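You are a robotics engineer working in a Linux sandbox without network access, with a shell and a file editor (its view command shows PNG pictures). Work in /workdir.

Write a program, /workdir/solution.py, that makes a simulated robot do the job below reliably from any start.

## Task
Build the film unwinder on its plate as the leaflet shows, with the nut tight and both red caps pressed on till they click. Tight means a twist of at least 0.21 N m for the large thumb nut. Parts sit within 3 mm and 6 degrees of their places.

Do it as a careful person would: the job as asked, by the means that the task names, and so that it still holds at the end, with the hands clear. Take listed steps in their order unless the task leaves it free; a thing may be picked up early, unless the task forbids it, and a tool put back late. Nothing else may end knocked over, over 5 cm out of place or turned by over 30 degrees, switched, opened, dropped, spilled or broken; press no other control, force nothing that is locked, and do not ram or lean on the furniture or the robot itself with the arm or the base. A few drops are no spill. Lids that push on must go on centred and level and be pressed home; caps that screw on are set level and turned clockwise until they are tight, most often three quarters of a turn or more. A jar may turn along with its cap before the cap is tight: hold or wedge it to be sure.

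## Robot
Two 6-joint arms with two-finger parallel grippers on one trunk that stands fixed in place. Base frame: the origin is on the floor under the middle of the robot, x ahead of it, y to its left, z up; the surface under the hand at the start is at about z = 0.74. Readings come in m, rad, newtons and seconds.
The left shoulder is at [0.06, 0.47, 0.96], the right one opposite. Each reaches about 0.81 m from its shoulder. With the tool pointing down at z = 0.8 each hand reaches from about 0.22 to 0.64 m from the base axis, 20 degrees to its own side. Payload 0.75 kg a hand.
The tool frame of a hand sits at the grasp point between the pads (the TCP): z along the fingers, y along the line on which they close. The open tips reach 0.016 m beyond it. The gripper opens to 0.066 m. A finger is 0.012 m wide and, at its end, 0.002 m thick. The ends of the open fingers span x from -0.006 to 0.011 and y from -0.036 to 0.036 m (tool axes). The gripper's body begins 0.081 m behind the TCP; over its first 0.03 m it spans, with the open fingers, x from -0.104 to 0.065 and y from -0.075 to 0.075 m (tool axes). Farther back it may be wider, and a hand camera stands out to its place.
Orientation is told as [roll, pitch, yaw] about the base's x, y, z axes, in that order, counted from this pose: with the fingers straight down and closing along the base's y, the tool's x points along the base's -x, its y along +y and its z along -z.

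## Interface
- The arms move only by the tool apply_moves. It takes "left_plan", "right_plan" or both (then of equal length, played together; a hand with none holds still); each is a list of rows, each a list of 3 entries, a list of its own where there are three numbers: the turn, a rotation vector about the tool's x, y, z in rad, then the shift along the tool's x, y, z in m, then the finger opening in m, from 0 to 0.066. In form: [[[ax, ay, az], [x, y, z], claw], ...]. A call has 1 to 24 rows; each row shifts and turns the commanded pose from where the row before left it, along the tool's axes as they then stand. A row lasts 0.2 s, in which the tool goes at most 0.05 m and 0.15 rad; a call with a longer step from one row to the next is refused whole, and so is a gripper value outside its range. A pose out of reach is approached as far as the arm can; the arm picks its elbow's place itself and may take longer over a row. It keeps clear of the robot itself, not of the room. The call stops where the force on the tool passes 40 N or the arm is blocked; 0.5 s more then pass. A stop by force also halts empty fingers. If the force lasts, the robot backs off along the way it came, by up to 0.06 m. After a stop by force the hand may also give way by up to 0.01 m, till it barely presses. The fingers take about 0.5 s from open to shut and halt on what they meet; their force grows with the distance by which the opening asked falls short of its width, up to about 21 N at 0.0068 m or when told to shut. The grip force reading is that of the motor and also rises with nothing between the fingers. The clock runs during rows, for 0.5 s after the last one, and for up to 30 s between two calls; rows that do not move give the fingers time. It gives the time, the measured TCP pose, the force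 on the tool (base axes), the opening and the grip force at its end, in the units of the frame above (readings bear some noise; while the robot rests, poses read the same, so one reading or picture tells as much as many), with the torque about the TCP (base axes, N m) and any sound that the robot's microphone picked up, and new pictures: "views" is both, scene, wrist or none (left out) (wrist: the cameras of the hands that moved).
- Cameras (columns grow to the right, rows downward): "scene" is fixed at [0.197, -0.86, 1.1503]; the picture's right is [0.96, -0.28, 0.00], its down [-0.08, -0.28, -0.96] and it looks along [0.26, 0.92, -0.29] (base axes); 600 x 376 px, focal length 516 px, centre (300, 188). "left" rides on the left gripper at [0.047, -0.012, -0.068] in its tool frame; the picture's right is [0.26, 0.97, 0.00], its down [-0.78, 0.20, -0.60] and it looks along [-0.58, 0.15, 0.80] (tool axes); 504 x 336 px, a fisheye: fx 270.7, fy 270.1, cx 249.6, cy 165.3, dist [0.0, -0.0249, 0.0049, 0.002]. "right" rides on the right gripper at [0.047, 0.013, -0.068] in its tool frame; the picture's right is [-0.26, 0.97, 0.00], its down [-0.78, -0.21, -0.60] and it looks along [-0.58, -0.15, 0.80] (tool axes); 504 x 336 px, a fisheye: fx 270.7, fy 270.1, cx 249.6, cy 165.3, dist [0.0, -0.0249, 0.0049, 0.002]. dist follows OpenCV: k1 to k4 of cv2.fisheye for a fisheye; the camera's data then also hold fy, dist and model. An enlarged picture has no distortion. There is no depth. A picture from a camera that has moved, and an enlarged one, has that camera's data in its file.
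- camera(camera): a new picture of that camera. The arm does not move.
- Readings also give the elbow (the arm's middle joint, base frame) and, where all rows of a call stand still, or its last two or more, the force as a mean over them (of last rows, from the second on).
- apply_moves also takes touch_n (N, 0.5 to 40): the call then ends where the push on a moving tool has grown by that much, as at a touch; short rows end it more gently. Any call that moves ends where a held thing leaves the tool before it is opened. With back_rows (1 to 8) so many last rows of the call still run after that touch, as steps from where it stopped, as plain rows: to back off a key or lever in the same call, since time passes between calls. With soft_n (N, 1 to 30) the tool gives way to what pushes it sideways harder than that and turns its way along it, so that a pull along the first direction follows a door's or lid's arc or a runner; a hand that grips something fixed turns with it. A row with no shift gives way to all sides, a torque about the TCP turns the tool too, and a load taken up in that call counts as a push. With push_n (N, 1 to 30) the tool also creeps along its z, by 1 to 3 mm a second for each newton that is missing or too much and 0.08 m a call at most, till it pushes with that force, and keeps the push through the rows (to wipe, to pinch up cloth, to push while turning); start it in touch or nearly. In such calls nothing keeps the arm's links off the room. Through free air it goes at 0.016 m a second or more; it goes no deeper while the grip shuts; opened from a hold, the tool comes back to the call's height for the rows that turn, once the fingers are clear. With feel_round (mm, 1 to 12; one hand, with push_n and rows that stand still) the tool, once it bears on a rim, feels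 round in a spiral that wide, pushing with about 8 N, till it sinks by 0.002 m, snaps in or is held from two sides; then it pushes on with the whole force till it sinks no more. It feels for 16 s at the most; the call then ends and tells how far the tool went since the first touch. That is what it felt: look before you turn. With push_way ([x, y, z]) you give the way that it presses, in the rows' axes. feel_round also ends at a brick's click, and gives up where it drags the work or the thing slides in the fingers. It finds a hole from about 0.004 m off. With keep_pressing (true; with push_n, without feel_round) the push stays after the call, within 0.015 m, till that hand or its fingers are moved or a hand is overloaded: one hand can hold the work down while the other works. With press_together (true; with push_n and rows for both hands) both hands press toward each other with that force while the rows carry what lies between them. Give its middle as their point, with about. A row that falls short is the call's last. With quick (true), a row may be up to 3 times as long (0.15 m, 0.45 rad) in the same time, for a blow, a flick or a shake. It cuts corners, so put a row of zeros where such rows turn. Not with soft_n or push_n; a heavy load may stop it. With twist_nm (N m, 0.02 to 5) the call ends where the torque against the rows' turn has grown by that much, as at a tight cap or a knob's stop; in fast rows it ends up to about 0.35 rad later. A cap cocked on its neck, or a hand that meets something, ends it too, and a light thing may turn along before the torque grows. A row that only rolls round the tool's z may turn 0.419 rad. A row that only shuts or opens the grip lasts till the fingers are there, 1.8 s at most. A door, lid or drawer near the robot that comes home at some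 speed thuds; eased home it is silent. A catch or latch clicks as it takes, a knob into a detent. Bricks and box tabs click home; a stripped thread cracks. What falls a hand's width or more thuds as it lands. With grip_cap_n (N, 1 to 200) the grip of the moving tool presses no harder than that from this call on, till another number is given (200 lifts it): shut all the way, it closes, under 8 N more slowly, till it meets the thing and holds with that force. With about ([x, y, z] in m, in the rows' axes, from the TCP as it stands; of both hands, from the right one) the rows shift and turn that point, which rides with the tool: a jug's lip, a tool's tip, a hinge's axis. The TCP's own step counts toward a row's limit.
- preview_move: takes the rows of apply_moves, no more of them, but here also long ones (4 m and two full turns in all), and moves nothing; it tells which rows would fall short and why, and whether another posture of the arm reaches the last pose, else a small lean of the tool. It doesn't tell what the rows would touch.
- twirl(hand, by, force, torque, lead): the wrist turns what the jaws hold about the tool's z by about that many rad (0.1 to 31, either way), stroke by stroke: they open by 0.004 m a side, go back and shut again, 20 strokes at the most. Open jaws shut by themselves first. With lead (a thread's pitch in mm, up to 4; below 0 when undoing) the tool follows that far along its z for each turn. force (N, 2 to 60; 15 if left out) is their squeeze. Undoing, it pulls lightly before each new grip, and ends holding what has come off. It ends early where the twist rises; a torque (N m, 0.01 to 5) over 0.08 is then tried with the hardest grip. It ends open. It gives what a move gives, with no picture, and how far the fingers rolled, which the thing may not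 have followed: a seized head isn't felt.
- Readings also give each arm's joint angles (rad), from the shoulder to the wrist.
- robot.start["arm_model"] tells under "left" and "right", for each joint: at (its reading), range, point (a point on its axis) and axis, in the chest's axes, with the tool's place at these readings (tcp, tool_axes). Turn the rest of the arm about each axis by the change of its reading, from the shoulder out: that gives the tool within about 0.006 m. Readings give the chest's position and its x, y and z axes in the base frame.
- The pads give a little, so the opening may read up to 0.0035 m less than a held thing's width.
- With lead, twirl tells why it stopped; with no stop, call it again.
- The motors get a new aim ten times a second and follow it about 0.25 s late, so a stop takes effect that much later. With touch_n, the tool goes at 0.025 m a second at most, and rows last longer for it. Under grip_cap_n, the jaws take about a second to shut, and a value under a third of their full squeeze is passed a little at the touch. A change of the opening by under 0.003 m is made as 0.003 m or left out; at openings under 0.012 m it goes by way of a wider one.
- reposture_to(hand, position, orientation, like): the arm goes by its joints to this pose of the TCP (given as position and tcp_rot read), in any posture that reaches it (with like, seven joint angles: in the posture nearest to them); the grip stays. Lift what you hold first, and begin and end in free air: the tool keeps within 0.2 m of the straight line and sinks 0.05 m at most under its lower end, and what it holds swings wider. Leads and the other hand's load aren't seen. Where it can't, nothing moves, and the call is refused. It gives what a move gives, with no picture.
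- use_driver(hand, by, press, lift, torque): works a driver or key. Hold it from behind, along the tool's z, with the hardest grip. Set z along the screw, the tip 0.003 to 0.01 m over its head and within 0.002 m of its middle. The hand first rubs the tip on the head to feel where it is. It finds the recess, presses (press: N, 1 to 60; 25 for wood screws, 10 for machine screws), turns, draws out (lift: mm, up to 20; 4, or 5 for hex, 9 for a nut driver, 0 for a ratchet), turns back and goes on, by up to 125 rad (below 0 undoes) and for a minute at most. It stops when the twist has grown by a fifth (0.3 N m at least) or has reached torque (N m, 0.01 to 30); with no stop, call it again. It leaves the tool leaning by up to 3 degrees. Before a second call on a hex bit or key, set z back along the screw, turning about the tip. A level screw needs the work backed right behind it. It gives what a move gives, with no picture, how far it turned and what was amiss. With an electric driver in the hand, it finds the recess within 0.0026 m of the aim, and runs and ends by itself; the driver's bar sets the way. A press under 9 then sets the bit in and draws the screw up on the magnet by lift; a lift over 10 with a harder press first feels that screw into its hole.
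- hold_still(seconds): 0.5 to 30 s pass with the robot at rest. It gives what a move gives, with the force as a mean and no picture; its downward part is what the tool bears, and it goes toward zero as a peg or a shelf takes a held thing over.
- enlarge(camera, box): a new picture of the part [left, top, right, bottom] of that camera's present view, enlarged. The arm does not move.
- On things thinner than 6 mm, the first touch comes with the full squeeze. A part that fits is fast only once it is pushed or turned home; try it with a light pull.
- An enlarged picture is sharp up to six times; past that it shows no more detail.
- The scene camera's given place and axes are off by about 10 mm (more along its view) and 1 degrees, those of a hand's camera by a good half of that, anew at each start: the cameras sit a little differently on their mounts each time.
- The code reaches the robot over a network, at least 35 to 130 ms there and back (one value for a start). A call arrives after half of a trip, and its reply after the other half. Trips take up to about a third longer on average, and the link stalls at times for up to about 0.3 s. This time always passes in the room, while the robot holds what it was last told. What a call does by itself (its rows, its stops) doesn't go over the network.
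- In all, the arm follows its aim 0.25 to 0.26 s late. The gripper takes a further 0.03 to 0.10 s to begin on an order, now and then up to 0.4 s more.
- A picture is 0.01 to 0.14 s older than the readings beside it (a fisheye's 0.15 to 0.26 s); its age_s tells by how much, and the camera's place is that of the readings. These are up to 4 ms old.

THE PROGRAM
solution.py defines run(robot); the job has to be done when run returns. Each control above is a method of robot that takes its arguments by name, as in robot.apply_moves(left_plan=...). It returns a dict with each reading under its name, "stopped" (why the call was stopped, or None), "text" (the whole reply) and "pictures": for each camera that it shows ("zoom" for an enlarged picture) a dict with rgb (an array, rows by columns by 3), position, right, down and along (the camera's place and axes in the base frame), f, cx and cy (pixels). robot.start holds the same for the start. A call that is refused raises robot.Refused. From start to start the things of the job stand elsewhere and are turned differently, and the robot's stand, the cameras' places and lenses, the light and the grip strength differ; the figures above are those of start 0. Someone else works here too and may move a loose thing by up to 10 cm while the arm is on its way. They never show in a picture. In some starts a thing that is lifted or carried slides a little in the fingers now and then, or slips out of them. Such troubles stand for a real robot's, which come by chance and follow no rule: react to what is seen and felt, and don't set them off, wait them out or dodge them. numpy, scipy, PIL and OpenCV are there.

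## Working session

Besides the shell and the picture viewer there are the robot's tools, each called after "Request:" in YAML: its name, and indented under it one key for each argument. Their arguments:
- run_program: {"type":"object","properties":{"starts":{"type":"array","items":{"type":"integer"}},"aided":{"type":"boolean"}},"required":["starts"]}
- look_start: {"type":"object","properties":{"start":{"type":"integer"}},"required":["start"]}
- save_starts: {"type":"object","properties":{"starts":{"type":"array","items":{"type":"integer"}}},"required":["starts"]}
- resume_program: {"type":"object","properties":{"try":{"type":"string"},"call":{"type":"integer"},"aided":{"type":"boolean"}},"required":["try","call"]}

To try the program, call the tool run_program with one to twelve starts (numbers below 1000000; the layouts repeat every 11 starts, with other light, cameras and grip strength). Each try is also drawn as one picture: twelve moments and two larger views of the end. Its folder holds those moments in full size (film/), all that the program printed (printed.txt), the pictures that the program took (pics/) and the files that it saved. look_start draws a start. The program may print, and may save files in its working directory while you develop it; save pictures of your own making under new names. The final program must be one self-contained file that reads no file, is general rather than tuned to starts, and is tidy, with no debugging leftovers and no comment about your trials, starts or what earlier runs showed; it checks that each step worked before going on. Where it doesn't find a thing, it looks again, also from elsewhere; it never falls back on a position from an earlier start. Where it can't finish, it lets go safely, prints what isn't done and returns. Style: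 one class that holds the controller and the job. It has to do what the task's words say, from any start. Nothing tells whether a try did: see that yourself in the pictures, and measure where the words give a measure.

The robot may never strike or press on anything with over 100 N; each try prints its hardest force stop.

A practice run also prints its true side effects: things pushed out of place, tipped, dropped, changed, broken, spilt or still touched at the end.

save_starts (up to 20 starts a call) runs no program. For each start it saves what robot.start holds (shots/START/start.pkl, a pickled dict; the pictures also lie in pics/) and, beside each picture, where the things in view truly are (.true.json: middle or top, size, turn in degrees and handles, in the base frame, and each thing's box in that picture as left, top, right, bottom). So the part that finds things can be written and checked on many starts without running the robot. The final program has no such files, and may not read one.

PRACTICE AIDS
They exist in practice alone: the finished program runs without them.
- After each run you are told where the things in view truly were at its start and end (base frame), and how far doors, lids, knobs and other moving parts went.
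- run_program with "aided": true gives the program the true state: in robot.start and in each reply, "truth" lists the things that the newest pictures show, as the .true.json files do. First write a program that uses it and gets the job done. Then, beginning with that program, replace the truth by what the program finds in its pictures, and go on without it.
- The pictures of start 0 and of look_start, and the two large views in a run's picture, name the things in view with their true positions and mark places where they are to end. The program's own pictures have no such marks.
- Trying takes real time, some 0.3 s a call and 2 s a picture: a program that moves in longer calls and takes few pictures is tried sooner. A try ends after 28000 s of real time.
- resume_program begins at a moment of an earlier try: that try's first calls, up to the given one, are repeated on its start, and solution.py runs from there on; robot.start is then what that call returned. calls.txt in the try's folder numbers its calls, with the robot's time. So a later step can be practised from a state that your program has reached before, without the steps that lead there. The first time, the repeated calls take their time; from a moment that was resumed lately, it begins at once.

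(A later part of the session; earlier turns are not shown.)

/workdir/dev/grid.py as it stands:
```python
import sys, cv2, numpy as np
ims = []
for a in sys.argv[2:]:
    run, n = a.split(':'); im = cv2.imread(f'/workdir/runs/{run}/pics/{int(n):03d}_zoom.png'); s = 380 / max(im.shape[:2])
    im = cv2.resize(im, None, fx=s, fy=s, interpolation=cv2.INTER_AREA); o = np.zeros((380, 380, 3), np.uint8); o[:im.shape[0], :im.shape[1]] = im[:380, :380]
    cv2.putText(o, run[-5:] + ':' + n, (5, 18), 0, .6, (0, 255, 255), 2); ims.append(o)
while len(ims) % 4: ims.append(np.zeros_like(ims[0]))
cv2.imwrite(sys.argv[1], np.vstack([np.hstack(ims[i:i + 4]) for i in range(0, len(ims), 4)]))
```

```bash
cd /workdir; cat src/f_ctrl.py src/e_plan.py
```

```text
class Mishap(Exception):
    """An attempt at a step went wrong."""


class UnwinderBuilder:
    """The controller of both arms and the job that they do."""

    def __init__(self, robot):
        self.robot = robot
        self.reading = robot.start
        self.arms = {hand: self.make_arm(hand) for hand in HANDS}
        self.sounds = []
        self.plate = None
        self.black_side = None
        self.sightings = []
        self.parts, self.mistaken, self.clutter, self.searches = [], [], None, 0

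    # ------------------------------------------------------------------------------------------- readings

    def make_arm(self, hand):
        start = self.robot.start
        model = start["arm_model"][hand]
        chest = pose(start["chest position"], np.array(start["chest axes"]).T)
        arm = SimpleNamespace(hand=hand, rest=np.array(model["at"])[JOINTS], limits=np.array(model["range"])[JOINTS])
        arm.points = carried(chest, np.array(model["point"])[JOINTS])
        arm.axes = unit(np.array(model["axis"])[JOINTS] @ chest[:3, :3].T)
        arm.rest_tool = chest @ pose(model["tcp"], self.squared(np.array(model["tool_axes"]).T))
        arm.shoulder = arm.points[SHOULDER]
        arm.calibration = np.zeros(len(CALIBRATION_SPREAD))
        arm.mount = inverse(self.read_tool(arm)) @ self.read_camera(start["pictures"][hand])
        picture = np.float32(start["pictures"][hand]["rgb"])
        arm.bench = np.median(picture[tinted(picture, BENCH)], axis=0)
        arm.angles = arm.rest
        self.read_joints(arm)
        arm.aim, arm.way, arm.opening = arm.angles.copy(), np.zeros(6), FULL_OPENING
        arm.edges, arm.touch = list(SHOULDER_LEADS), None
        arm.side, arm.parked, arm.astray, arm.load = np.sign(arm.shoulder[1]), False, False, None
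        return arm

    @staticmethod
    def squared(axes):
        left, _, right = np.linalg.svd(axes)
        return left @ right

    def read_tool(self, arm):
        roll, pitch, yaw = self.reading[arm.hand + "_tcp_rot"]
        axes = rotation([0, 0, yaw]) @ rotation([0, pitch, 0]) @ rotation([roll, 0, 0]) @ DOWNWARD
        return pose(self.reading[arm.hand + "_position"], axes)

    def read_camera(self, picture):
        axes = np.array([picture["right"], picture["down"], picture["along"]]).T
        return pose(picture["position"], self.squared(axes))

    def read_joints(self, arm):
        """The joint angles, from the pose reading, which is finer than their own."""
        coarse = np.array(self.reading[arm.hand + "_joint angles"])[JOINTS]
        arm.angles = solve_joints(lambda angles: forward(arm, angles), self.read_tool(arm), coarse)

    def call(self, control, **arguments):
        try:
            self.reading = control(**arguments)
        except self.robot.Refused as refusal:
            raise Mishap(f"a call was refused: {refusal}") from refusal
        self.sounds.append(str(self.reading.get("heard", "")))
        for arm in self.arms.values():
            self.read_joints(arm)

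    def width(self, arm):
        return self.reading[arm.hand + "_opening"]

    def force(self, arm):
        return np.array(self.reading[arm.hand + "_wrist_force"])

    def twist(self, arm):
        """The torque against a clockwise turn, about the tool's z."""
        return -np.array(self.reading[arm.hand + "_moment"]) @ self.read_tool(arm)[:3, 2]

    def tool(self, arm):
        """Where the tool truly is."""
        return deflected(arm, arm.angles, arm.calibration)[0]

    def joints_for(self, arm, goal, near):
        return solve_joints(lambda angles: deflected(arm, angles, arm.calibration), goal, near)

    # --------------------------------------------------------------------------------------------- motion

    def send(self, arm, aims, opening=None):
        """Commands a series of joint aims, one row each unless a step is too long."""
        if opening is not None:
            arm.opening = float(np.clip(opening, 0, FULL_OPENING))
        rows, last = [], forward(arm, arm.aim)[0]
        for aim in aims:
            goal = forward(arm, aim)[0]
            step = gap(goal, last)
            only_roll = np.abs(aim - arm.aim)[:5].max() < 1e-9
            count = int(max(np.linalg.norm(step[:3]) / 0.049, np.linalg.norm(step[3:]) / (0.3 if only_roll else 0.148)))
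            for _ in range(count + 1):
                part = step / (count + 1)
                rows.append([(part[3:] @ last[:3, :3]).tolist(), (part[:3] @ last[:3, :3]).tolist(), arm.opening])
                last = nudged(last, part)
            arm.aim, last = aim, goal
        arm.astray, astray = True, arm.astray
        for first in range(0, len(rows), 24):
            self.call(self.robot.apply_moves, **{arm.hand + "_plan": rows[first:first + 24]})
            if self.reading["stopped"] or any("out of reach" in key for key in self.reading):
                arm.aim, arm.way = arm.angles.copy(), np.zeros(6)
                raise Mishap(f"the {arm.hand} arm stopped: {self.reading['stopped'] or 'out of reach'}")
        arm.astray = astray

    def regain(self, arm):
        """After a stop, commands the pose at which the arm stands, so that its aim is known again."""
        if arm.astray:
            angles = arm.angles
            self.call(self.robot.reposture_to, hand=arm.hand, position=list(self.reading[arm.hand + "_position"]),
                      orientation=list(self.reading[arm.hand + "_tcp_rot"]),
                      like=list(self.reading[arm.hand + "_joint angles"]))
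            arm.aim, arm.way, arm.astray = angles, np.zeros(6), False

    def follow(self, arm, path, opening=None, afresh=False):
        """Takes the joints along a path of angles. Each aim leads its joint to the edge of the dead band.

        A lead that has built up is kept while its joint keeps its way, unless the path starts afresh.
        Where the shoulder's edges lie is learnt from free moves near the bench.
        """
        aims, lead, first, last = [], arm.aim - arm.angles, arm.angles, arm.angles
        if afresh:
            lead = np.clip(lead, *USUAL_LEADS)
        for angles in path:
            moving = np.abs(angles - last) > 4e-4
            way = np.where(moving, np.sign(angles - last), arm.way)
            lead = lead + PLAY * (way - arm.way)
            down = way[SHOULDER]
            edge = arm.edges[int(down > 0)]
            if moving[SHOULDER] and (afresh or down != arm.way[SHOULDER] or down * (edge - lead[SHOULDER]) > 0.022):
                lead[SHOULDER] = edge - (0 if afresh else 0.003 * down)
            aims.append(np.clip(angles + np.clip(lead, *LARGEST_LEADS), *arm.limits.T))
            arm.way, last = way, angles
        self.send(arm, aims, opening)
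        free = abs(self.force(arm)[2]) < FRICTION_PUSH + TOUCH and self.tool(arm)[2, 3] < TRAVEL_HEIGHT + 0.02
        if free and moving[SHOULDER] and down * (arm.angles - first)[SHOULDER] > 0.004:
            arm.edges[int(down > 0)] += 0.35 * ((arm.aim - arm.angles)[SHOULDER] - edge)

    def ease_off(self, arm, aim, way):
        """Goes back to an earlier aim, at which the tool did not press, and to the way that the joints had then."""
        self.send(arm, [aim])
        arm.way = way

    def within_reach(self, arm, goal):
        """The goal, drawn in towards the shoulder as far as the arm's length demands."""
        wrist = carried(goal, (0, 0, -WRIST_TO_TCP)) - arm.shoulder
        excess = np.linalg.norm(wrist[:2]) - np.sqrt(LONGEST_REACH ** 2 - wrist[2] ** 2)
        return nudged(goal, np.r_[-max(excess, 0) * unit(wrist[:2]), 0, 0, 0, 0])

    def glide(self, arm, goals, pace=0.035, opening=None):
        """Moves the tool through the goals on straight lines, at most pace a row, easing in and out."""
        path, tool, angles = [], self.tool(arm), arm.angles
        for goal in goals:
            step = gap(goal, tool)
            count = int(max(np.linalg.norm(step[:3]) / pace, np.linalg.norm(step[3:]) / 0.12) * 1.2) + 1
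            for share in np.arange(1, count + 1) / count:
                eased = share - 0.2 * np.sin(2 * np.pi * share) / (2 * np.pi)
                angles = self.joints_for(arm, self.within_reach(arm, nudged(tool, step * eased)), angles)
                path.append(angles)
            tool = goal
        self.follow(arm, path, opening, True)

    def miss(self, arm, goal, point):
        """How far a point of the tool, and the tool's axes, are from where the goal puts them."""
        return gap(self.within_reach(arm, goal) @ pose(point), self.tool(arm) @ pose(point))

    def correct(self, arm, miss, point):
        """One small step that takes out a miss, above all its sideways part, sparing joints a turn round."""
        tool, axes, points = deflected(arm, arm.angles, arm.calibration)
        weights = 1 / np.array([0.2 * MM, 0.2 * MM, 1.0 * MM, 0.006, 0.006, 0.02])
        matrix = jacobian(axes, points, carried(tool, point)) * weights[:, None]
        free = np.ones(6, bool)
        for _ in range(3):
            step = np.zeros(6)
            step[free] = np.linalg.solve(matrix[:, free].T @ matrix[:, free] + 400 * np.eye(free.sum()),
                                         matrix[:, free].T @ (miss * weights))
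            futile = (step * arm.way < 0) & (np.abs(step) < LEAST_TURN_ROUND)
            futile[SHOULDER] &= abs(miss[2]) < 1.4 * MM
            if not futile.any():
                break
            free &= ~futile
        self.follow(arm, [arm.angles + step])

    def fine_step(self, arm, shift, point):
        """The joint step that shifts a point of the tool with the wrist and, if it is to rise or sink, the elbow."""
        tool, axes, points = deflected(arm, arm.angles, arm.calibration)
        shares = np.array([0.1, 0, len(shift) > 2, 1, 1, 0])
        matrix = jacobian(axes, points, carried(tool, point))[:len(shift)] * shares
        return shares * (matrix.T @ np.linalg.solve(matrix @ matrix.T + 1e-5 * np.eye(len(shift)), shift))

    def trim(self, arm, miss, point):
        """Takes out a small sideways miss."""
        step = self.fine_step(arm, miss[:2], point)
        step[(step * arm.way < 0) & (np.abs(step) < LEAST_TURN_ROUND)] = 0
        self.follow(arm, [arm.angles + step])

    def settle(self, arm, goal, point, sideways=0.4 * MM, above=1.0 * MM, below=3.0 * MM, tries=14):
        """Closes in on a goal, if possible from above, until a point of the tool is within the tolerances."""
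        for _ in range(tries):
            if self.force(arm)[2] > FRICTION_PUSH + 3 * TOUCH:
                raise Mishap(f"the {arm.hand} hand met something")
            miss = self.miss(arm, goal, point)
            off, level = np.linalg.norm(miss[:2]), -above < miss[2] < below
            if not level or off > 2.5 * MM or np.linalg.norm(miss[3:5]) > 0.025:
                miss[2] = 0 if level else miss[2] + (0.5 * above if miss[2] < 0 else 0)
                self.correct(arm, 0.8 * miss, point)
            elif off > sideways:
                self.trim(arm, 0.8 * miss, point)
            else:
                return True
        return False

    def set_opening(self, arm, opening):
        self.send(arm, [arm.aim] * 2, opening)

    # ---------------------------------------------------------------------------------- pictures, calibration

    def look(self, arm, box):
        """An enlarged picture by the arm's camera, with the camera's true place."""
        self.call(self.robot.hold_still, seconds=0.5)
        picture = self.robot.enlarge(camera=arm.hand, box=[int(value) for value in box])["pictures"]["zoom"]
        read = self.read_camera(picture) @ inverse(arm.mount)
        image = np.float32(np.minimum(picture["rgb"] * BENCH_COLOUR * arm.bench[1] / arm.bench, 255))
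        view = SimpleNamespace(arm=arm, image=cv2.GaussianBlur(image, (0, 0), 0.8), exposure=arm.bench[1],
                               focal=picture["f"], centre=np.array([picture["cx"], picture["cy"]]),
                               angles=solve_joints(lambda angles: forward(arm, angles), read, arm.angles),
                               opening=self.width(arm), covers=[part for part in self.parts if part.fitted])
        return self.locate(view)

    @staticmethod
    def true_mount(arm, calibration):
        return nudged(arm.mount, calibration[11:])

    def locate(self, view):
        view.tool = deflected(view.arm, view.angles, view.arm.calibration)[0]
        view.camera = view.tool @ self.true_mount(view.arm, view.arm.calibration)
        return view

    def note_sighting(self, view, fit, of_plate):
        """Keeps a fit as evidence for the calibration."""
        turn = np.kron(np.eye(2), (np.eye(4) if of_plate else view.tool)[:3, :3])
        covariance = np.linalg.inv(turn.T @ fit.information @ turn + np.eye(6))
        floor = np.diag(np.square([0.2 * MM] * 3 + [0.001] * 3)) * (1 if of_plate else 4)
        self.sightings.append(SimpleNamespace(
            arm=view.arm, angles=view.angles, of_plate=of_plate, seen=inverse(view.camera) @ fit.frame,
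            weight=np.linalg.cholesky(np.linalg.inv(covariance + floor)).T))

    def sight_fingers(self, view):
        known = any(each.arm is view.arm and not each.of_plate for each in self.sightings)
        fit = fit_model(view, lambda eye: finger_edges(view.opening), view.tool, [0.007] * 3 + [0.007] * 3,
                        (8, 4, 3) if known else (60, 40, 20, 10, 5, 3), lambda points: np.zeros(len(points), bool))
        if fit.share > 0.5:
            self.note_sighting(view, fit, False)
            self.calibrate()
            self.locate(view)
        return fit.share > 0.5

    def fit_plate(self, view, guess, spans):
        return fit_model(view, lambda eye: plate_edges(eye, self.black_side), guess,
                         [0.02] * 3 + [0.06] * 3, spans, lambda points: self.hidden(view, points))

    def sight_plate(self, view, guess, spans):
        fit = self.fit_plate(view, guess, spans)
        good = fit.share > 0.5 and fit.count > 50
        if good:
            self.note_sighting(view, fit, True)
            self.calibrate()
            self.locate(view)
        return good

    def calibrate(self):
        """Fits the plate's place and both arms' unknowns to all sightings so far."""
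        size = len(CALIBRATION_SPREAD)
        for _ in range(3):
            plate = np.eye(4) if self.plate is None else self.plate
            unknowns = np.concatenate([np.zeros(4)] + [arm.calibration for arm in self.arms.values()])
            unknowns[2] = 0 if self.plate is None else plate[2, 3] - TABLE - PLATE_THICKNESS
            normal = np.diag(1 / np.square(np.r_[1, 1, 0.005, 1, CALIBRATION_SPREAD, CALIBRATION_SPREAD]))
            pull = -normal @ unknowns
            for each in self.sightings:
                columns = np.r_[:4, 4 + size * HANDS.index(each.arm.hand) + np.arange(size)]
                miss, matrix = self.sighting_miss(each, plate)
                miss, matrix = each.weight @ miss, each.weight @ matrix
                trust = 1 / (1 + miss @ miss / 30)
                normal[np.ix_(columns, columns)] += trust * matrix.T @ matrix
                pull[columns] -= trust * matrix.T @ miss
            step = np.linalg.solve(normal, pull)
            if self.plate is not None:
                self.plate = nudged(plate, np.r_[step[:3], 0, 0, step[3]])
            for arm, change in zip(self.arms.values(), step[4:].reshape(2, size)):
                arm.calibration = arm.calibration + change

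    def sighting_miss(self, sighting, plate):
        """By how much a sighting disagrees with the calibration, and how that changes with the unknowns."""
        arm = sighting.arm
        mount = self.true_mount(arm, arm.calibration)
        tool, axes, points = deflected(arm, sighting.angles, arm.calibration)
        base = tool if sighting.of_plate else np.eye(4)
        camera = base @ mount
        seen = camera @ sighting.seen
        matrix = np.zeros((6, 4 + len(CALIBRATION_SPREAD)))
        matrix[:3, -6:-3] = base[:3, :3]
        matrix[:, -3:] = jacobian(base[:3, :3].T, camera[:3, 3], seen[:3, 3])
        if not sighting.of_plate:
            return gap(seen, np.eye(4)), matrix
        levers = -np.cross(axes, carried(tool, (0, 0, -0.1)) - points)[:, 2]
        matrix[[0, 1, 2, 5], [0, 1, 2, 3]] = -1
        matrix[:, 4:10] = jacobian(axes, points, seen[:3, 3])
        matrix[:, 10:15] = matrix[:, 5:10] * levers[1:]
        return gap(seen, plate), matrix

# ------------------------------------------------------------------------------------------ choosing grips

def cell_of(points):
    """Row and column in a map of the bench."""
    size = np.ceil(np.diff(BENCH_AREA)[::2] / CELL - 1e-6).astype(int)
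    cells = np.clip(np.rint((np.asarray(points)[..., :2] - BENCH_AREA[::2]) / CELL).astype(int), 0, size - 1)
    return cells[..., 0], cells[..., 1]


def disc_of(radius):
    return cv2.getStructuringElement(cv2.MORPH_ELLIPSE, (2 * round(radius / CELL) + 1,) * 2)


def add_cylinder(heights, middle, radius, top):
    row, column = cell_of(middle)
    outline = cv2.circle(np.zeros(heights.shape, np.uint8), (int(column), int(row)), round(radius / CELL), 1, -1)
    heights[outline > 0] = np.maximum(heights[outline > 0], top)


def covered_cells(views):
    """Where on a map of the bench the views show something other than the bare bench."""
    bare = shown = False
    for view in views:
        colours, seen = bench_map(view, BENCH_AREA, TABLE, CELL)
        bare, shown = bare | seen & bare_bench(view, colours), shown | seen
    return shown & ~bare


def clutter_heights(covered):
    """Guessed heights of unknown things on the bench: the broader, the taller."""
    taken = np.uint8(covered)
    front, back = cell_of([(PLATFORM_EDGE + 0.07, 0), (BACK_ROW, 0)])[0]
    taken[:front], taken[back:] = 0, np.maximum.accumulate(taken[back:])
    inside = cv2.distanceTransform(taken, cv2.DIST_L2, 3) * CELL
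    broad = cv2.dilate(inside, disc_of(14 * MM)) > 12 * MM
    return np.float32(TABLE + taken * np.where(broad, np.clip(0.05 + 1.5 * inside, 0.115, 0.27), 0.012))


def grown(heights):
    """The same map, with the tall things on it somewhat wider and taller."""
    tall = np.where(heights > TABLE + 0.05, heights + 0.02, TABLE)
    return np.maximum(heights, cv2.dilate(np.float32(tall), disc_of(6 * MM)))


def finger_gap(kind):
    """The opening with which the fingers go down around a part."""
    return kind.width + 16 * MM


def hand_points(opening):
    """Points on the underside of the hand, in the tool frame."""
    points = [(x, side * y, TIP_Z - back) for side in (-1, 1) for back in np.array([0, 10, 25, 45, 70, 95]) * MM
              for x in (TIP_X[0] - SPREAD_BACK * back, TIP_X[1] + SPREAD_FRONT * back)
              for y in (opening / 2, opening / 2 + TIP_THICKNESS + SPREAD_OUT * back)]
    for first, last, half, low, high in HAND_BOXES:
        xs, ys = (np.linspace(a, b, int((b - a) / (9 * MM)) + 2) for a, b in ((first, last), (-half, half)))
        points += [(x, y, high) for x in xs for y in ys] + [(last, y, low) for y in ys]
    return np.array(points)


def grip_pose(kind, lean, side):
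    """The tool's pose in the frame of a part that it grips, heading along that frame's x."""
    axes = tool_axes(0, lean)
    pad = np.array([np.mean(TIP_X) + 4 * MM * np.sin(lean), 0, TIP_Z])
    lowest = min(axes[2, 0] * (x - pad[0]) for x in TIP_X)
    return holding(pad, axes, (0, side * kind.offset, kind.height - kind.depth - lowest))


def turned_to(place, heading):
    return pose(place, rotation(heading * UP))


def posture_costs(arm, tools):
    """How awkward tool poses are: near the end of the arm's reach, or with the wrist straight or twisted."""
    fingers = tools[:, :3, 2]
    wrist = tools[:, :3, 3] - WRIST_TO_TCP * fingers - arm.shoulder
    reach, azimuth = np.linalg.norm(wrist, axis=1), bearing(wrist.T)
    fold, lift = (np.arccos(np.clip((reach ** 2 + near ** 2 - far ** 2) / (2 * reach * near), -1, 1))
                  for near, far in ((FOREARM, UPPER_ARM), (UPPER_ARM, FOREARM)))
    rise = np.arcsin(wrist[:, 2] / reach)
    dip = fold - rise
    outwards = fingers[:, 0] * np.cos(azimuth) + fingers[:, 1] * np.sin(azimuth)
    bend = -np.sin(dip) * outwards - np.cos(dip) * fingers[:, 2]
    twist = np.abs((bearing(tools[:, :3, 1].T) - np.pi / 2 - azimuth + np.pi) % (2 * np.pi) - np.pi)
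    lowest = deflected(arm, np.r_[0, arm.limits[SHOULDER, 1], 0.7, 0, 0.5, 0], arm.calibration)[2]
    spare = rise + lift - np.arcsin(unit(lowest[SHOULDER + 1] - lowest[SHOULDER])[2])
    cost = (0.4 * twist + np.maximum(reach - LONGEST_REACH + 0.025, 0) * 40 + np.maximum(0.55 - bend, 0) * 4
            + np.maximum(0.07 - spare, 0) * 40)
    possible = (reach < LONGEST_REACH - 4 * MM) & (reach > 0.25) & (bend > 0.14) & (twist < 2.0) & (spare > 0.015)
    return np.where(possible, cost, np.inf)


def grip_costs(arms, kind, place, rise, heights):
    """The cost of each heading for each way to hold a part at a place, from which it has to rise that far.

    The ways are keyed by hand, lean and the side on which the fingers take an off-centre grip.
    """
    near, wide = (cv2.dilate(heights, disc_of(margin)) for margin in (4 * MM, 12 * MM))
    frames = np.array([turned_to(place, heading) for heading in HEADINGS])
    hand, costs = hand_points(finger_gap(kind)), {}
    for lean in LEANS:
        for side in (-1, 1) if kind.offset else (0,):
            tools = frames @ grip_pose(kind, lean, side)
            points = np.einsum("hij,pj->hpi", tools[:, :3, :3], hand) + tools[:, None, :3, 3]
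            crowding = sum(weight * np.maximum(level[cell_of(points)] + margin - points[..., 2], 0).max(axis=1)
                           for level, margin, weight in ((near, 0, 1500), (wide, 6 * MM, 60)))
            for arm in arms:
                posture = np.maximum(posture_costs(arm, tools), posture_costs(arm, pose(rise * UP) @ tools))
                costs[arm.hand, lean, side] = crowding + posture + abs(lean - 0.05) + 3 * max(lean - 0.55, 0)
    return costs


def discourage(costs, way, heading):
    """Raises the cost of the grips that are much like one that was tried before."""
    for (hand, lean, _), row in costs.items():
        if hand == way[0]:
            row += 1.5 * np.exp(-((HEADINGS - heading) / 0.6) ** 2 - ((lean - way[1]) / 0.4) ** 2)


def best_transfer(taking, leaving):
    """The cheapest way to hold a part at both ends of a transfer, with its cost and both headings."""
    way = min(taking, key=lambda each: taking[each].min() + leaving[each].min())
    return SimpleNamespace(way=way, cost=taking[way].min() + leaving[way].min(),
                           taking=HEADINGS[taking[way].argmin()], leaving=HEADINGS[leaving[way].argmin()])


def best_stroke(costs):
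    """The way to hold a part that allows the longest turn, with the headings at which that begins and ends."""
    strokes = []
    for way, row in costs.items():
        bounds = np.flatnonzero(np.diff(np.r_[0, row < min(row.min() + 1.5, 6.0), 0]))
        strokes += [SimpleNamespace(way=way, first=HEADINGS[end - 1], last=HEADINGS[start],
                                    merit=HEADINGS[end - 1] - HEADINGS[start] - 2 * row[start:end].mean())
                    for start, end in bounds.reshape(-1, 2)]
    return max(strokes, key=lambda stroke: stroke.merit, default=None)
```

```bash
cd /workdir; ls runs/052_start96001/pics/*zoom.png | sed 's/.*\///; s/_zoom.png//' | tr '\n' ' '; python3 dev/grid.py v/a.png 052_start96001:299 052_start96001:303 052_start96001:307 052_start96001:326 052_start96001:329 052_start96001:332 052_start96001:353 052_start96001:356 2>&1 | tail -3
```

```text
003 006 010 013 018 021 025 028 032 035 042 045 049 052 056 063 067 083 085 122 127 131 148 150 182 187 191 206 209 244 249 253 268 270 299 303 307 326 329 332 334 337 339 343 347 350 353 357 362 364 367 369 372 374 377 381 384 387 391 398 400 403 405 408 410 414 417 420 423 427 434 436 439 441 444 446 450 453 456 459 463 467 469 473 475 478 480 483 486 489 492 497 501 503 506 508 511 513 516 519 523 526 530 534 536 539 541 545 547 550 553 556 559 563     run, n = a.split(':'); im = cv2.imread(f'/workdir/runs/{run}/pics/{int(n):03d}_zoom.png'); s = 380 / max(im.shape[:2])
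                                                                                                             ^^^^^^^^
AttributeError: 'NoneType' object has no attribute 'shape'
```

```bash
cd /workdir; cat src/b_geom.py src/c_edges.py src/d_maps.py
```

```text
# ---------------------------------------------------------------------------------------------- geometry

def rotation(vector):
    return cv2.Rodrigues(np.asarray(vector, float))[0]


def rotation_vector(matrix):
    skew = np.array([matrix[2, 1] - matrix[1, 2], matrix[0, 2] - matrix[2, 0], matrix[1, 0] - matrix[0, 1]]) / 2
    sine = np.linalg.norm(skew)
    return skew * np.arctan2(sine, (np.trace(matrix) - 1) / 2) / sine if sine > 1e-12 else skew


def pose(position=(0, 0, 0), axes=np.eye(3)):
    result = np.eye(4)
    result[:3, :3], result[:3, 3] = axes, position
    return result


def inverse(frame):
    return pose(-frame[:3, :3].T @ frame[:3, 3], frame[:3, :3].T)


def carried(frame, points):
    """Points of a frame, in the frame that it is given in."""
    return np.asarray(points) @ frame[:3, :3].T + frame[:3, 3]


def nudged(frame, step):
    """The frame shifted by step[:3] and turned about its own origin by step[3:]."""
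    return pose(frame[:3, 3] + step[:3], rotation(step[3:]) @ frame[:3, :3])


def gap(goal, frame):
    """The step that nudges the frame onto the goal."""
    return np.r_[goal[:3, 3] - frame[:3, 3], rotation_vector(goal[:3, :3] @ frame[:3, :3].T)]


def apart(frame, other):
    """The level distance between two frames."""
    return np.linalg.norm(frame[:2, 3] - other[:2, 3])


def raised(frame, height):
    return pose(frame[:3, 3] + height * UP, frame[:3, :3])


def tool_axes(heading, lean):
    """Fingers that close level and lean from straight down towards the heading."""
    return rotation(heading * UP) @ rotation([0, -lean, 0]) @ DOWNWARD


def holding(point, axes, place):
    """The tool pose with these axes that brings a point of the tool to a place."""
    return pose(np.asarray(place) - axes @ point, axes)


def bearing(vector):
    return np.arctan2(vector[1], vector[0])


def unit(vectors):
    return vectors / np.maximum(np.linalg.norm(vectors, axis=-1, keepdims=True), 1e-12)


def slope(function, x, step=1e-6):
    """Value and Jacobian of a function."""
    value = function(x)
    return value, np.array([function(x + step * row) - value for row in np.eye(len(x))]).T / step


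def forward(arm, angles):
    """Tool pose for joint angles, with the joints' axes and a point on each."""
    chain, axes, points = np.eye(4), np.empty((6, 3)), np.empty((6, 3))
    for i in range(6):
        axes[i], points[i] = chain[:3, :3] @ arm.axes[i], carried(chain, arm.points[i])
        turn = rotation(arm.axes[i] * (angles[i] - arm.rest[i]))
        chain = chain @ pose(arm.points[i] - turn @ arm.points[i], turn)
    return chain @ arm.rest_tool, axes, points


def jacobian(axes, points, place):
    return np.r_[np.cross(axes, place - points).T, axes.T]


def solve_joints(model, goal, angles):
    """Joint angles, near the given ones, at which model(angles) puts the tool at the goal."""
    for _ in range(40):
        tool, axes, points = model(angles)
        miss = gap(goal, tool)
        if np.abs(miss).max() < 1e-6:
            break
        matrix = jacobian(axes, points, tool[:3, 3])
        step = np.linalg.solve(matrix.T @ matrix + 1e-6 * np.eye(6), matrix.T @ miss)
        angles = angles + step / max(1.0, np.abs(step).max() / 0.3)
    return angles


def deflected(arm, angles, calibration):
    """Like forward(), for the true arm: its joints are offset and sag under the hand's weight."""
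    tool, axes, points = forward(arm, angles)
    levers = -np.cross(axes, carried(tool, (0, 0, -0.1)) - points)[:, 2]
    return forward(arm, angles + calibration[:6] + np.r_[0, calibration[6:11]] * levers)


# ------------------------------------------------------------------------------------ fitting models to edges

def project(view, points):
    local = carried(inverse(view.camera), points)
    return local[..., :2] / np.maximum(local[..., 2:], 1e-4) * view.focal + view.centre


def sample(image, pixels, outside=0):
    grid = np.float32(pixels - 0.5)
    return cv2.remap(image, grid[..., 0], grid[..., 1], cv2.INTER_LINEAR, borderValue=outside)


def brightness(colour):
    return (colour[..., 0] + colour[..., 1] + colour[..., 2]) / 3


def blueness(colour):
    return (colour[..., 2] - colour[..., 0]) / (brightness(colour) + 20)


def tinted(colours, tints, loosely=False):
    """Which colours lie in one of the boxes; taken loosely, they may also be in shade or pale with glare."""
    hue, saturation, value = np.moveaxis(cv2.cvtColor(np.float32(colours) / 255, cv2.COLOR_RGB2HSV), 2, 0)
    hue = (hue + 60) % 360 - 60
    boxes = [np.multiply(box, (1, 1, 0.15, 1, 0.4, 1)) + (-5, 5, 0, 0, 0, 0) for box in tints] if loosely else tints
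    return np.any([(box[0] <= hue) & (hue <= box[1]) & (box[2] <= saturation) & (saturation <= box[3])
                   & (box[4] <= value) & (value <= box[5] + 0.01) for box in boxes], axis=0)


def line_edge(start, end, outward, count, test):
    """An edge is its sample points, their tangents, their outward sides and a test of the colours across it."""
    start, end = np.asarray(start, float), np.asarray(end, float)
    points = start + (end - start) * (np.arange(count)[:, None] + 0.5) / count
    return points, np.tile(unit(end - start), (count, 1)), np.tile(np.asarray(outward, float), (count, 1)), test


def arc_edge(middle, radius, count, test, first=0.0, last=2 * np.pi):
    angles = first + (last - first) * (np.arange(count) + 0.5) / count
    outward = np.c_[np.cos(angles), np.sin(angles), np.zeros(count)]
    return np.asarray(middle) + radius * outward, np.cross(UP, outward), outward, test


def facing_arc(middle, radius, eye):
    """First and last angle of the side of an upright cylinder that faces the eye."""
    towards = eye[:2] - np.asarray(middle)[:2]
    half = np.arccos(min(radius / max(np.linalg.norm(towards), 1e-9), 1.0))
    return bearing(towards) - half, bearing(towards) + half


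def flank_edges(middle, radius, low, high, eye, count, test):
    """The two outlines of an upright cylinder."""
    first, last = facing_arc(middle, radius, eye)
    edges = []
    for angle in (first, last) if last - first > 1 else ():
        outward = np.array([np.cos(angle), np.sin(angle), 0])
        foot = np.r_[middle[:2], 0] + radius * outward
        edges.append(line_edge(foot + low * UP, foot + high * UP, outward, count, test))
    return edges


def plate_edges(eye, black_side):
    """The plate's outline and, once it is known which way round it lies, its marks and the posts' flanks."""
    def outline(inner, outer):
        return (blueness(inner) < 0.22) & (brightness(inner) > 50) & (blueness(outer) > blueness(inner) + 0.22)

    def darker(inner, outer):
        return (brightness(inner) < 0.8 * brightness(outer)) & (np.abs(blueness(outer)) < 0.22)

    def lighter(inner, outer):
        ratio = brightness(outer) / (brightness(inner) + 1)
        return (ratio < 0.96) & (ratio > 0.5) & (np.abs(blueness(outer)) < 0.22)

    edges = []
    for axis, sign in ((0, -1), (0, 1), (1, -1), (1, 1)):
        outward, along = sign * np.eye(3)[axis], PLATE_HALF[1 - axis] * np.eye(3)[1 - axis]
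        bevel = 1.7 * MM if eye @ outward > PLATE_HALF[axis] else 0.55 * MM
        middle = outward * PLATE_HALF[axis] - bevel * UP
        edges.append(line_edge(middle - along, middle + along, outward, 36 - 12 * axis, outline))
    if black_side is not None:
        for side, at in enumerate(POSTS_AT):
            edges.append(arc_edge((*at, 0), MARK_RADIUS, 36, darker if side == black_side else lighter))
            edges += flank_edges(at, 3.95 * MM, 3 * MM, 42 * MM, eye, 8, darker)
        edges += flank_edges(SPINDLE_AT, 5.95 * MM, 3 * MM, 47 * MM, eye, 14, darker)
    return edges


def finger_edges(opening):
    def outline(inner, outer):
        return (brightness(inner) < 80) & (brightness(outer) > brightness(inner) + 25)

    edges, length = [], 28 * MM
    for side in (-1, 1):
        back, front = (np.array([x, side * opening / 2, TIP_Z]) for x in TIP_X)
        corner = front + (0, side * TIP_THICKNESS, 0)
        edges += [line_edge(back + (MM, 0, 0), front - (MM, 0, 0), (0, -0.3 * side, 1), 10, outline),
                  line_edge(back, back + length * np.array([-SPREAD_BACK, side * SPREAD_IN, -1]),
                            (-0.3, -side, 0), 20, outline),
                  line_edge(corner, corner + length * np.array([SPREAD_FRONT, side * SPREAD_OUT, -1]),
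                            (1, 0.3 * side, 0.5), 20, outline)]
    return edges


def part_edges(kind, eye, strict):
    """A part's outline and bore; unless strict, also the edges that lie between two of its own faces."""
    def own(colours, tints, loosely):
        return tinted(colours, tints, loosely) | (tints is BRASS) & (colours[..., 1] > BLOWN_OUT)

    def outline(inner, outer):
        lighter = (kind.tints is BLACK) & (brightness(outer) > 2 * brightness(inner) + 25)
        alike = own(outer, kind.tints, False) & ~lighter
        return own(inner, kind.tints, not strict) & ~(strict & alike)

    def bore(inner, outer):
        return own(outer, CARD if kind is ROLL else kind.tints, not strict) & (
            ~tinted(inner, kind.tints + CARD) | (brightness(inner) < (0.8 if strict else 1.0) * brightness(outer)))

    def core(inner, outer):
        return tinted(inner, CARD) & ~tinted(outer, CARD)

    edges = [arc_edge((0, 0, height), radius, 48, core) for radius, height in kind.rims]
    if kind.bore and eye[2] > kind.height:
        edges.append(arc_edge((0, 0, kind.height), kind.bore, 32, bore))
    for radius, low, high in kind.solid:
        first, last = facing_arc((0, 0), radius, eye)
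        if kind.smooth and high - low > MM and low == 0:
            edges += [arc_edge((0, 0, high), radius, 32, outline, last, first + 2 * np.pi),
                      arc_edge((0, 0, low), radius, 24, outline, first, last)]
            if high - low > 5 * MM:
                count = int(2 + (high - low) / (3 * MM))
                edges += flank_edges((0, 0), radius, low + MM, high - MM, eye, count, outline)
                edges += [] if strict else [arc_edge((0, 0, high), radius, 24, outline, first, last)]
        elif not strict or not kind.smooth:
            edges.append(arc_edge((0, 0, high), radius, 40, outline))
    shown = [~behind_part(kind, eye, points, -0.3 * MM) for points, *_ in edges]
    return [(points[keep], tangents[keep], outward[keep], test)
            for (points, tangents, outward, test), keep in zip(edges, shown) if keep.any()]


def behind_part(kind, eye, points, margin, bore=0):
    """Which points a part hides from the eye, all in the part's frame; with bore, not those seen in its mouth."""
    hidden = np.any([behind_cylinder(eye, points, radius + margin, low - margin, high + margin)
                     for radius, low, high in kind.solid], axis=0)
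    return hidden & ~behind_cylinder(eye, points, bore - margin, kind.height - MM, kind.height) if bore else hidden


def behind_placed_part(view, kind, frame, points, margin):
    """Which points a part with this frame hides in a view."""
    to_part = inverse(frame)
    return behind_part(kind, carried(to_part, view.camera[:3, 3]), carried(to_part, points), margin)


def behind_fingers(view, points, margin=0.7 * MM):
    """Which points the camera's own fingers hide."""
    shape = points.shape[:-1]
    to_tool = inverse(view.tool)
    eye = carried(to_tool, view.camera[:3, 3])
    rays = carried(to_tool, points.reshape(-1, 3)) - eye
    hidden = np.zeros(len(rays), bool)
    for side in (-1, 1):
        half = view.opening / 2
        faces = np.array([(0, 0, 1, TIP_Z), (0, 0, -1, 0.085),
                          (1, 0, SPREAD_FRONT, TIP_X[1] + SPREAD_FRONT * TIP_Z),
                          (-1, 0, SPREAD_BACK, SPREAD_BACK * TIP_Z - TIP_X[0]),
                          (0, side, SPREAD_OUT, half + TIP_THICKNESS + SPREAD_OUT * TIP_Z),
                          (0, -side, -SPREAD_IN, -half - SPREAD_IN * TIP_Z)])
        closing = rays @ faces[:, :3].T
        crossing = (faces[:, 3] + margin - faces[:, :3] @ eye) / np.where(closing == 0, 1e-12, closing)
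        enter = np.where(closing < 0, crossing, 0).max(axis=1)
        hidden |= enter < np.minimum(np.where(closing >= 0, crossing, 1).min(axis=1), 1)
    return hidden.reshape(shape)


def behind_cylinder(eye, points, radius, low, high):
    """Which points an upright cylinder about the origin hides from the eye."""
    rays = points - eye
    square = np.maximum((rays[..., :2] ** 2).sum(axis=-1), 1e-12)
    nearest = -(rays[..., :2] @ eye[:2]) / square
    inside = nearest ** 2 - (eye[:2] @ eye[:2] - radius ** 2) / square
    half = np.sqrt(np.maximum(inside, 0))
    rise = np.where(rays[..., 2] == 0, 1e-12, rays[..., 2])
    levels = np.array([(low - eye[2]) / rise, (high - eye[2]) / rise])
    enter = np.maximum(np.maximum(nearest - half, levels.min(axis=0)), 0)
    return (inside > 0) & (enter < np.minimum(np.minimum(nearest + half, levels.max(axis=0)), 1))


def match_edges(view, frame, edges, span, hidden):
    """Searches across each visible sample of the edges, span pixels either way, for the edge in the picture."""
    matches, offsets = [], np.arange(-span, span + 1)
    for local, tangents, outward, test in edges:
        points = carried(frame, local)
        pixels = project(view, points)
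        normals = unit(project(view, carried(frame, local + 1e-4 * tangents)) - pixels)[:, ::-1] * (1, -1)
        outwards = project(view, carried(frame, local + 1e-4 * outward)) - pixels
        normals *= np.where((normals * outwards).sum(axis=1) < 0, -1, 1)[:, None]
        visible = (pixels > 4).all(axis=1) & (pixels < np.array(view.image.shape[1::-1]) - 4).all(axis=1)
        visible &= ~hidden(points)
        if not visible.any():
            continue
        local, pixels, normals = local[visible], pixels[visible], normals[visible]
        probes = pixels[:, None] + normals[:, None] * np.arange(-span - 3, span + 4)[:, None]
        colours = sample(view.image, np.clip(probes, 0.5, np.array(view.image.shape[1::-1]) - 0.5))
        contrast = np.linalg.norm(colours[:, 2:] - colours[:, :-2], axis=2)
        before, here, after = contrast[:, 1:-3], contrast[:, 2:-2], contrast[:, 3:-1]
        merit = here * ((here >= before) & (here >= after) & test(colours[:, :-6], colours[:, 6:]))
        merit *= np.exp(-0.5 * (offsets / (0.8 * span)) ** 2)
        best = (np.arange(len(local)), merit.argmax(axis=1))
        fraction = 0.5 * (before - after)[best] / np.minimum((before + after - 2 * here)[best], -1e-6)
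        matches.append((local, pixels + normals * (offsets[best[1]] + fraction)[:, None], normals, merit[best] > 4))
    if not matches:
        return np.zeros((0, 3)), np.zeros((0, 2)), np.zeros((0, 2)), np.zeros(0, bool)
    return [np.concatenate(column) for column in zip(*matches)]


def fit_model(view, edges_for, guess, spread, spans, hidden):
    """Moves a rigid model from its guessed frame onto the picture's edges, coarse to fine.

    Gives the frame, what the picture tells of it (inverse covariance), and how many and what share of the
    visible samples lie on an edge.
    """
    frame, prior = guess, np.diag(1 / np.square(spread))
    fit = SimpleNamespace(frame=guess, information=np.zeros((6, 6)), count=0, share=0.0)
    for span in spans:
        eye = carried(inverse(frame), view.camera[:3, 3])
        local, pixels, normals, found = match_edges(view, frame, edges_for(eye), span, hidden)
        if found.sum() < 8:
            return SimpleNamespace(frame=guess, information=np.zeros((6, 6)), count=0, share=0.0)
        local, pixels, normals = local[found], pixels[found], normals[found]
        for scale in np.maximum(span / np.array([2, 3, 5, 7, 7]), 0.5):
            misses, matrix = slope(lambda step: ((project(view, carried(nudged(frame, step), local)) - pixels)
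                                                 * normals).sum(axis=1), np.zeros(6))
            weighted = matrix.T / (scale ** 2 + misses ** 2) / 4
            fit.information = weighted @ matrix
            frame = nudged(frame, np.linalg.solve(fit.information + prior,
                                                  prior @ gap(guess, frame) - weighted @ misses))
        fit.frame, fit.count = frame, int((np.abs(misses) < max(1.2, view.focal / 500)).sum())
        fit.share = fit.count / len(found)
    return fit


def fit_part(view, kind, guess, spread, span, hidden):
    """Fits a part that may lie up to span, in metres, from where it is guessed to be.

    Without a span the guess is taken to be close, and all the part's edges are used from the start.
    """
    scale = view.focal / np.linalg.norm(guess[:3, 3] - view.camera[:3, 3])
    spans = [int(each) for each in (span or 1.5 * MM) * scale * 0.5 ** np.array([0, 0, 1, 2, 3, 4]) if each > 5] + [5]
    rough = fit_model(view, lambda eye: part_edges(kind, eye, span > 0), guess, spread, spans, hidden)
    return fit_model(view, lambda eye: part_edges(kind, eye, False), rough.frame, spread, (4, 3), hidden)


# ------------------------------------------------------------------------------------------ finding things

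def bench_map(view, area, height, cell):
    """The picture laid flat on a level plane: colours, and where the picture shows that plane at all."""
    xs, ys = np.arange(area[0], area[1], cell), np.arange(area[2], area[3], cell)
    points = np.dstack([*np.meshgrid(xs, ys, indexing="ij"), np.full((len(xs), len(ys)), height)])
    pixels = project(view, points)
    seen = (pixels > 1).all(axis=2) & (pixels < np.array(view.image.shape[1::-1]) - 1).all(axis=2)
    seen[seen] = ~behind_fingers(view, points[seen], 3 * MM)
    for part in view.covers:
        seen[seen] = ~behind_placed_part(view, part.kind, part.frame, points[seen], 4 * MM)
    return sample(view.image, np.clip(pixels, -9, 9999)), seen


def bare_bench(view, colours):
    """Which colours are the bench's own, rather than its dim reflection in something dark."""
    return tinted(colours, BENCH) & (colours[..., 1] > 0.47 * view.exposure)


def mean_under(kernel, mask, seen):
    """Mean of a mask under a kernel at every cell, and the share of the kernel that is seen there."""
    kernel = np.float32(kernel) / kernel.sum()
    share = cv2.filter2D(np.float32(seen), -1, kernel, borderType=cv2.BORDER_CONSTANT)
    total = cv2.filter2D(np.float32(mask * seen), -1, kernel, borderType=cv2.BORDER_CONSTANT)
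    return total / np.maximum(share, 1e-3), share


def find_plate(view, area, cell=4 * MM):
    """Best place for a grey rectangle of the plate's size on the blue bench: score and frame."""
    colours, seen = bench_map(view, area, TABLE + PLATE_THICKNESS, cell)
    grey = (np.abs(blueness(colours)) < 0.22) & (brightness(colours) > 60)
    bench = blueness(colours) > 0.3
    xs, ys = np.meshgrid(*[np.arange(-35, 36) * cell] * 2, indexing="ij")
    best = (0.0, None)
    for heading in np.radians(np.arange(-90, 90, 5)):
        beyond = np.maximum(np.abs(xs * np.cos(heading) + ys * np.sin(heading)) - PLATE_HALF[0],
                            np.abs(ys * np.cos(heading) - xs * np.sin(heading)) - PLATE_HALF[1])
        inner, share = mean_under(beyond < 0, grey, seen)
        outer, _ = mean_under((beyond > 0) & (beyond < 20 * MM), bench, seen)
        score = inner * outer * np.minimum(share / 0.8, 1)
        i, j = np.unravel_index(score.argmax(), score.shape)
        if score[i, j] > best[0]:
            best = (score[i, j], pose((area[0] + i * cell, area[2] + j * cell, TABLE + PLATE_THICKNESS),
                                      rotation(heading * UP)))
    return best


def find_black_mark(view, plate):
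    """The plate's frame turned so that the posts lie at its -y end, and which of them has the black mark."""
    choices = []
    for frame in (plate, plate @ pose(axes=rotation(np.pi * UP))):
        for side, at in enumerate(POSTS_AT):
            ring = carried(frame, arc_edge((*at, 0), 0.65 * MARK_RADIUS, 24, None)[0])
            shown = ring[~behind_fingers(view, ring, 4 * MM)]
            if len(shown) > 12:
                choices.append((np.median(brightness(sample(view.image, project(view, shown)[None]))), frame, side))
    choices.sort(key=lambda choice: choice[0])
    if len(choices) < 3 or choices[0][0] > 0.65 * choices[1][0]:
        return None, None
    return choices[0][1:]


def outline_scores(kind, eye, own, bare, seen):
    """How well a part that stands at each cell of a map explains the colours in and around its outline."""
    reach = int((kind.radius + 2 * kind.height + 8 * MM) / CELL)
    steps = np.arange(-reach, reach + 1) * CELL
    cells = np.dstack([*np.meshgrid(steps, steps, indexing="ij"), np.zeros((len(steps),) * 2)])
    inside = behind_part(kind, eye, cells, -1 * MM, kind.bore)
    around = behind_part(kind, eye, cells, 7 * MM) & ~behind_part(kind, eye, cells, 2 * MM)
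    inner, share = mean_under(inside, own, seen)
    outer, ring = mean_under(around, np.where(bare, 1, np.where(own, 0, 0.4)), seen)
    return inner * outer ** 2 * np.minimum(np.minimum(share, ring) / 0.5, 1)


def find_parts(views, kind, area):
    """Frames in which the views show a part standing on the bench, with their scores, best first."""
    least, pad = 0.4 * (kind.radius ** 2 - kind.bore ** 2) / CELL ** 2, int((kind.radius + kind.height) / CELL) + 8
    sharp = broad = weights = 0
    for view in views:
        colours, seen = bench_map(view, area, TABLE, CELL)
        scores, own, bare = np.zeros(seen.shape, np.float32), tinted(colours, kind.tints), bare_bench(view, colours)
        _, _, blobs, middles = cv2.connectedComponentsWithStats(np.uint8(own & seen))
        for (left, top, wide, high, size), (j, i) in zip(blobs[1:], middles[1:]):
            if size > least:
                window = np.s_[max(top - pad, 0):top + high + pad, max(left - pad, 0):left + wide + pad]
                eye = view.camera[:3, 3] - (area[0] + i * CELL, area[2] + j * CELL, TABLE)
                scores[window] = np.maximum(scores[window],
                                            outline_scores(kind, eye, own[window], bare[window], seen[window]))
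        weight = np.clip(2 * cv2.blur(np.float32(seen), (pad, pad)) - 1, 0, 1) ** 2
        sharp, weights = sharp + weight * scores, weights + weight
        broad = broad + weight * cv2.dilate(scores, np.ones((7, 7)))
    scores = broad / np.maximum(weights, 0.3)
    merit = scores + 0.5 * sharp / np.maximum(weights, 0.3)
    peaks = np.argwhere((merit >= cv2.dilate(merit, np.ones((15, 15)))) & (scores > 0.25))
    found = [(scores[i, j], pose((area[0] + i * CELL, area[2] + j * CELL, TABLE))) for i, j in peaks]
    return sorted(found, key=lambda each: -each[0])
```

```bash
cd /workdir; python3 dev/grid.py v/a.png 052_start96001:299 052_start96001:303 052_start96001:307 052_start96001:326 052_start96001:329 052_start96001:332 052_start96001:353 052_start96001:357 2>&1 | tail -3; cat dev/log.py; cat make.sh; ls dev
```

```text
import pickle, time, traceback, builtins, os
np.set_printoptions(linewidth=220, suppress=True, precision=1)
OUT = open('log.txt', 'w')
def P(*a): builtins.print(*a, file=OUT, flush=True)
def print(*a): P('>>>', NCALL[0], *a); builtins.print(NCALL[0], *a)
NCALL = [0]; KEYS = set(); VIEWS = []; TRUTH = [None]
class Counted:
    def __init__(s, r): s.r = r; s.start = r.start; s.Refused = r.Refused; KEYS.update(r.start)
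    def __getattr__(s, n):
        f = getattr(s.r, n)
        def g(**k):
            NCALL[0] += 1
            out = f(**k)
            if out.get('truth'): TRUTH[0] = out['truth']
            new = [x for x in out if x not in KEYS and not any(w in x for w in ('joints allow', 'mean force', 'times; it', 'stops so far', 'truth'))]
            if new or out.get('stopped'): P('   !!', NCALL[0], n, {x: out[x] for x in new}, out.get('stopped'))
            return out
        return g
def traced(name, show=None):
    f = getattr(UnwinderBuilder, name)
    def g(self, *a, **k):
        n0 = NCALL[0]; r = f(self, *a, **k)
        P(f'[{n0}-{NCALL[0]} t={self.reading["clock"]:.0f}] {name}', r if isinstance(r, (bool, np.bool_, float, str)) else '', show(self, r, *a, **k) if show else '')
        return r
    setattr(UnwinderBuilder, name, g)
def onp(s, p): return carried(inverse(s.plate), p) * 1e3
_correct = UnwinderBuilder.correct
def correct(self, arm, miss, point, *a, **k):
    p0 = carried(self.tool(arm), point); r = _correct(self, arm, miss, point, *a, **k); p = carried(self.tool(arm), point)
    P('      c', NCALL[0], 'ask', miss[:3] * 1e3, 'got', (p - p0) * 1e3, 'at', onp(self, p), 'F', self.force(arm), 'lead', (arm.aim - arm.angles) * 1e3, 'w %.1f' % (self.width(arm) * 1e3))
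    return r
UnwinderBuilder.correct = correct
_look = UnwinderBuilder.look
def look(self, arm, box):
    v = _look(self, arm, box); v.call = NCALL[0]; VIEWS.append(v); return v
UnwinderBuilder.look = look
_fit_part = fit_part
def fit_part(view, kind, guess, *a, **k):
    f = _fit_part(view, kind, guess, *a, **k)
    if f.share * min(f.count, 60) >= getattr(view, 'best', 0): view.fit = (kind.name, guess, f.frame); view.best = f.share * min(f.count, 60)
    P('    fit', NCALL[0], kind.name, 'share %.2f n %d' % (f.share, f.count), 'moved', gap(f.frame, guess) * 1e3, 'tilt', f.frame[:2, 2] * 1e3); return f
_fit_plate = UnwinderBuilder.fit_plate
def fit_plate(self, view, guess, spans):
    f = _fit_plate(self, view, guess, spans); P('    plate', NCALL[0], view.arm.hand, 'share %.2f n %d' % (f.share, f.count), 'moved', gap(f.frame, guess) * 1e3); return f
UnwinderBuilder.fit_plate = fit_plate
_best_stroke = best_stroke
def best_stroke(c): r = _best_stroke(c); P('stroke', r.way[0], np.round([r.way[1], r.first, r.last, r.merit], 2).tolist()); return r
for n in ('settle', 'lower', 'peck'): traced(n, lambda s, r, arm, goal, point, *a, **k: s.miss(arm, goal, point) * 1e3)
traced('plan', lambda s, r, part: (part.kind.name, r.way[0], np.round([*r.way[1:], r.cost, r.taking, r.leaving], 2).tolist(), r.stop))
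traced('take_stock', lambda s, r, *a: [(p.kind.name, None if p.frame is None else np.round(p.frame[:3, 3] * 1e3).astype(int).tolist()) for p in s.parts])
traced('grip', lambda s, r, arm, *a: 'width %.1f force %.1f' % (s.width(arm) * 1e3, s.reading[arm.hand + '_grip_force']))
traced('inspect', lambda s, r, arm, part, *a: (part.kind.name, None if part.frame is None else onp(s, part.frame[:3, 3])))
traced('work_down', lambda s, r, arm, part, *a: (part.kind.name, onp(s, s.held_frame(arm)[:3, 3])))
traced('wring', lambda s, r, arm, nut, *a: (np.array(nut.twists[-14:]) * 100).round().astype(int).tolist())
traced('swing', lambda s, r, arm, place, grip, a, z: ('h %.2f' % z, onp(s, (s.tool(arm) @ inverse(grip))[:3, 3]), s.force(arm), 'tw %.2f Mz %.2f w %.1f' % (s.twist(arm), s.reading[arm.hand + '_moment'][2], s.width(arm) * 1e3)))
for n in ('thread_on', 'let_go', 'gauge', 'measure', 'survey', 'press_cap', 'start_nut', 'tighten', 'recover', 'put_down', 'search'): traced(n)
def save(b, name='state'):
    d = dict(vars(b)); d['robot'] = d['reading'] = None
    pickle.dump(d, open(f'{name}.pkl', 'wb'))
def dump():
    for v in VIEWS: v.image = np.uint8(v.image + .5); v.covers = [SimpleNamespace(kind=p.kind, frame=p.frame) for p in v.covers]
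    pickle.dump(VIEWS, open('views.pkl', 'wb'))
def restore(robot, path):
    b = UnwinderBuilder.__new__(UnwinderBuilder); r, rd = Counted(robot), (robot.start if 'left_position' in robot.start else robot.hold_still(seconds=.5)); KEYS.update(rd)
    vars(b).update(pickle.load(open(path, 'rb'))); b.robot, b.reading = r, rd
    for a in b.arms.values(): b.read_joints(a)
    K = {k.name: k for k in (WASHER, HUB, ROLL, DISC, NUT, WHITE_ROLLER, BLACK_ROLLER, CAP)}
    for p in b.parts: p.kind = K[p.kind.name]; p.strokes = getattr(p, 'strokes', [])
    return b
_glide = UnwinderBuilder.glide
def glide(self, arm, goals, *a, **k):
    r = _glide(self, arm, goals, *a, **k)
    P('      g', NCALL[0], arm.hand[0], 'to', goals[-1][:3, 3] * 1e3, 'miss', self.miss(arm, goals[-1], (0, 0, 0)) * 1e3, 'lead', (arm.aim - arm.angles) * 1e3, 'q3 %.2f' % arm.angles[2], 'F', self.force(arm), 'edges', np.array(arm.edges) * 1e3)
    return r
UnwinderBuilder.glide = glide
_best_fit = UnwinderBuilder.best_fit
def best_fit(self, view, part, guesses, spread, span):
    view.task = dict(kind=part.kind.name, guesses=guesses, spread=spread, span=span, others=[(p.kind.name, view.tool @ p.held if p is view.arm.load else p.frame) for p in self.parts if p is not part and p.frame is not None], seat=self.seat(part), held=part is view.arm.load)
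    return _best_fit(self, view, part, guesses, spread, span)
UnwinderBuilder.best_fit = best_fit
_advance = UnwinderBuilder.advance
def advance(self, part):
    if part.fitted: return True
    save(self, f'at{NCALL[0]}'); P('ADVANCE', NCALL[0], part.kind.name); return _advance(self, part)
UnwinderBuilder.advance = advance
def run(robot):
    try:
        if os.path.exists('/workdir/dev/resume.txt'):
            path = open('/workdir/dev/resume.txt').read().strip(); b = restore(robot, '/workdir/runs/' + path); NCALL[0] = int(path.split('at')[-1][:-4]); UnwinderBuilder.survey = lambda self: True; b.build()
        else: UnwinderBuilder(Counted(robot)).build()
    except Exception: P(traceback.format_exc()); raise
    finally: dump()
#!/bin/bash
cd /workdir; cat src/*.py > lib.py; cp lib.py solution.py; for d in "$@"; do cat dev/$d.py >> solution.py; done; python3 -m py_compile solution.py
arm0.py
base.py
cams.pkl
cams2.pkl
cams3.pkl
cast.py
col.py
d1.py
dims.py
drop.py
e1.py
e2.py
e3.py
e4.py
edge0.py
fing.py
fit0.py
fit1.py
fit2.py
fit3.py
grid.py
h1.py
h2.py
h3.py
h4.py
hmap.py
j1.py
j2.py
j3.py
j4.py
j5.py
kin0.py
kin1.py
log.py
mkreg.py
multi.py
p1.py
p2.py
panel.py
plans.py
plot.py
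q.py
reg.py
regshow.py
seek.py
show.py
stock.py
stock2.py
stress.py
t_find.py
t_fit.py
t_lead.py
t_plan.py
undo.py
wb.py
```

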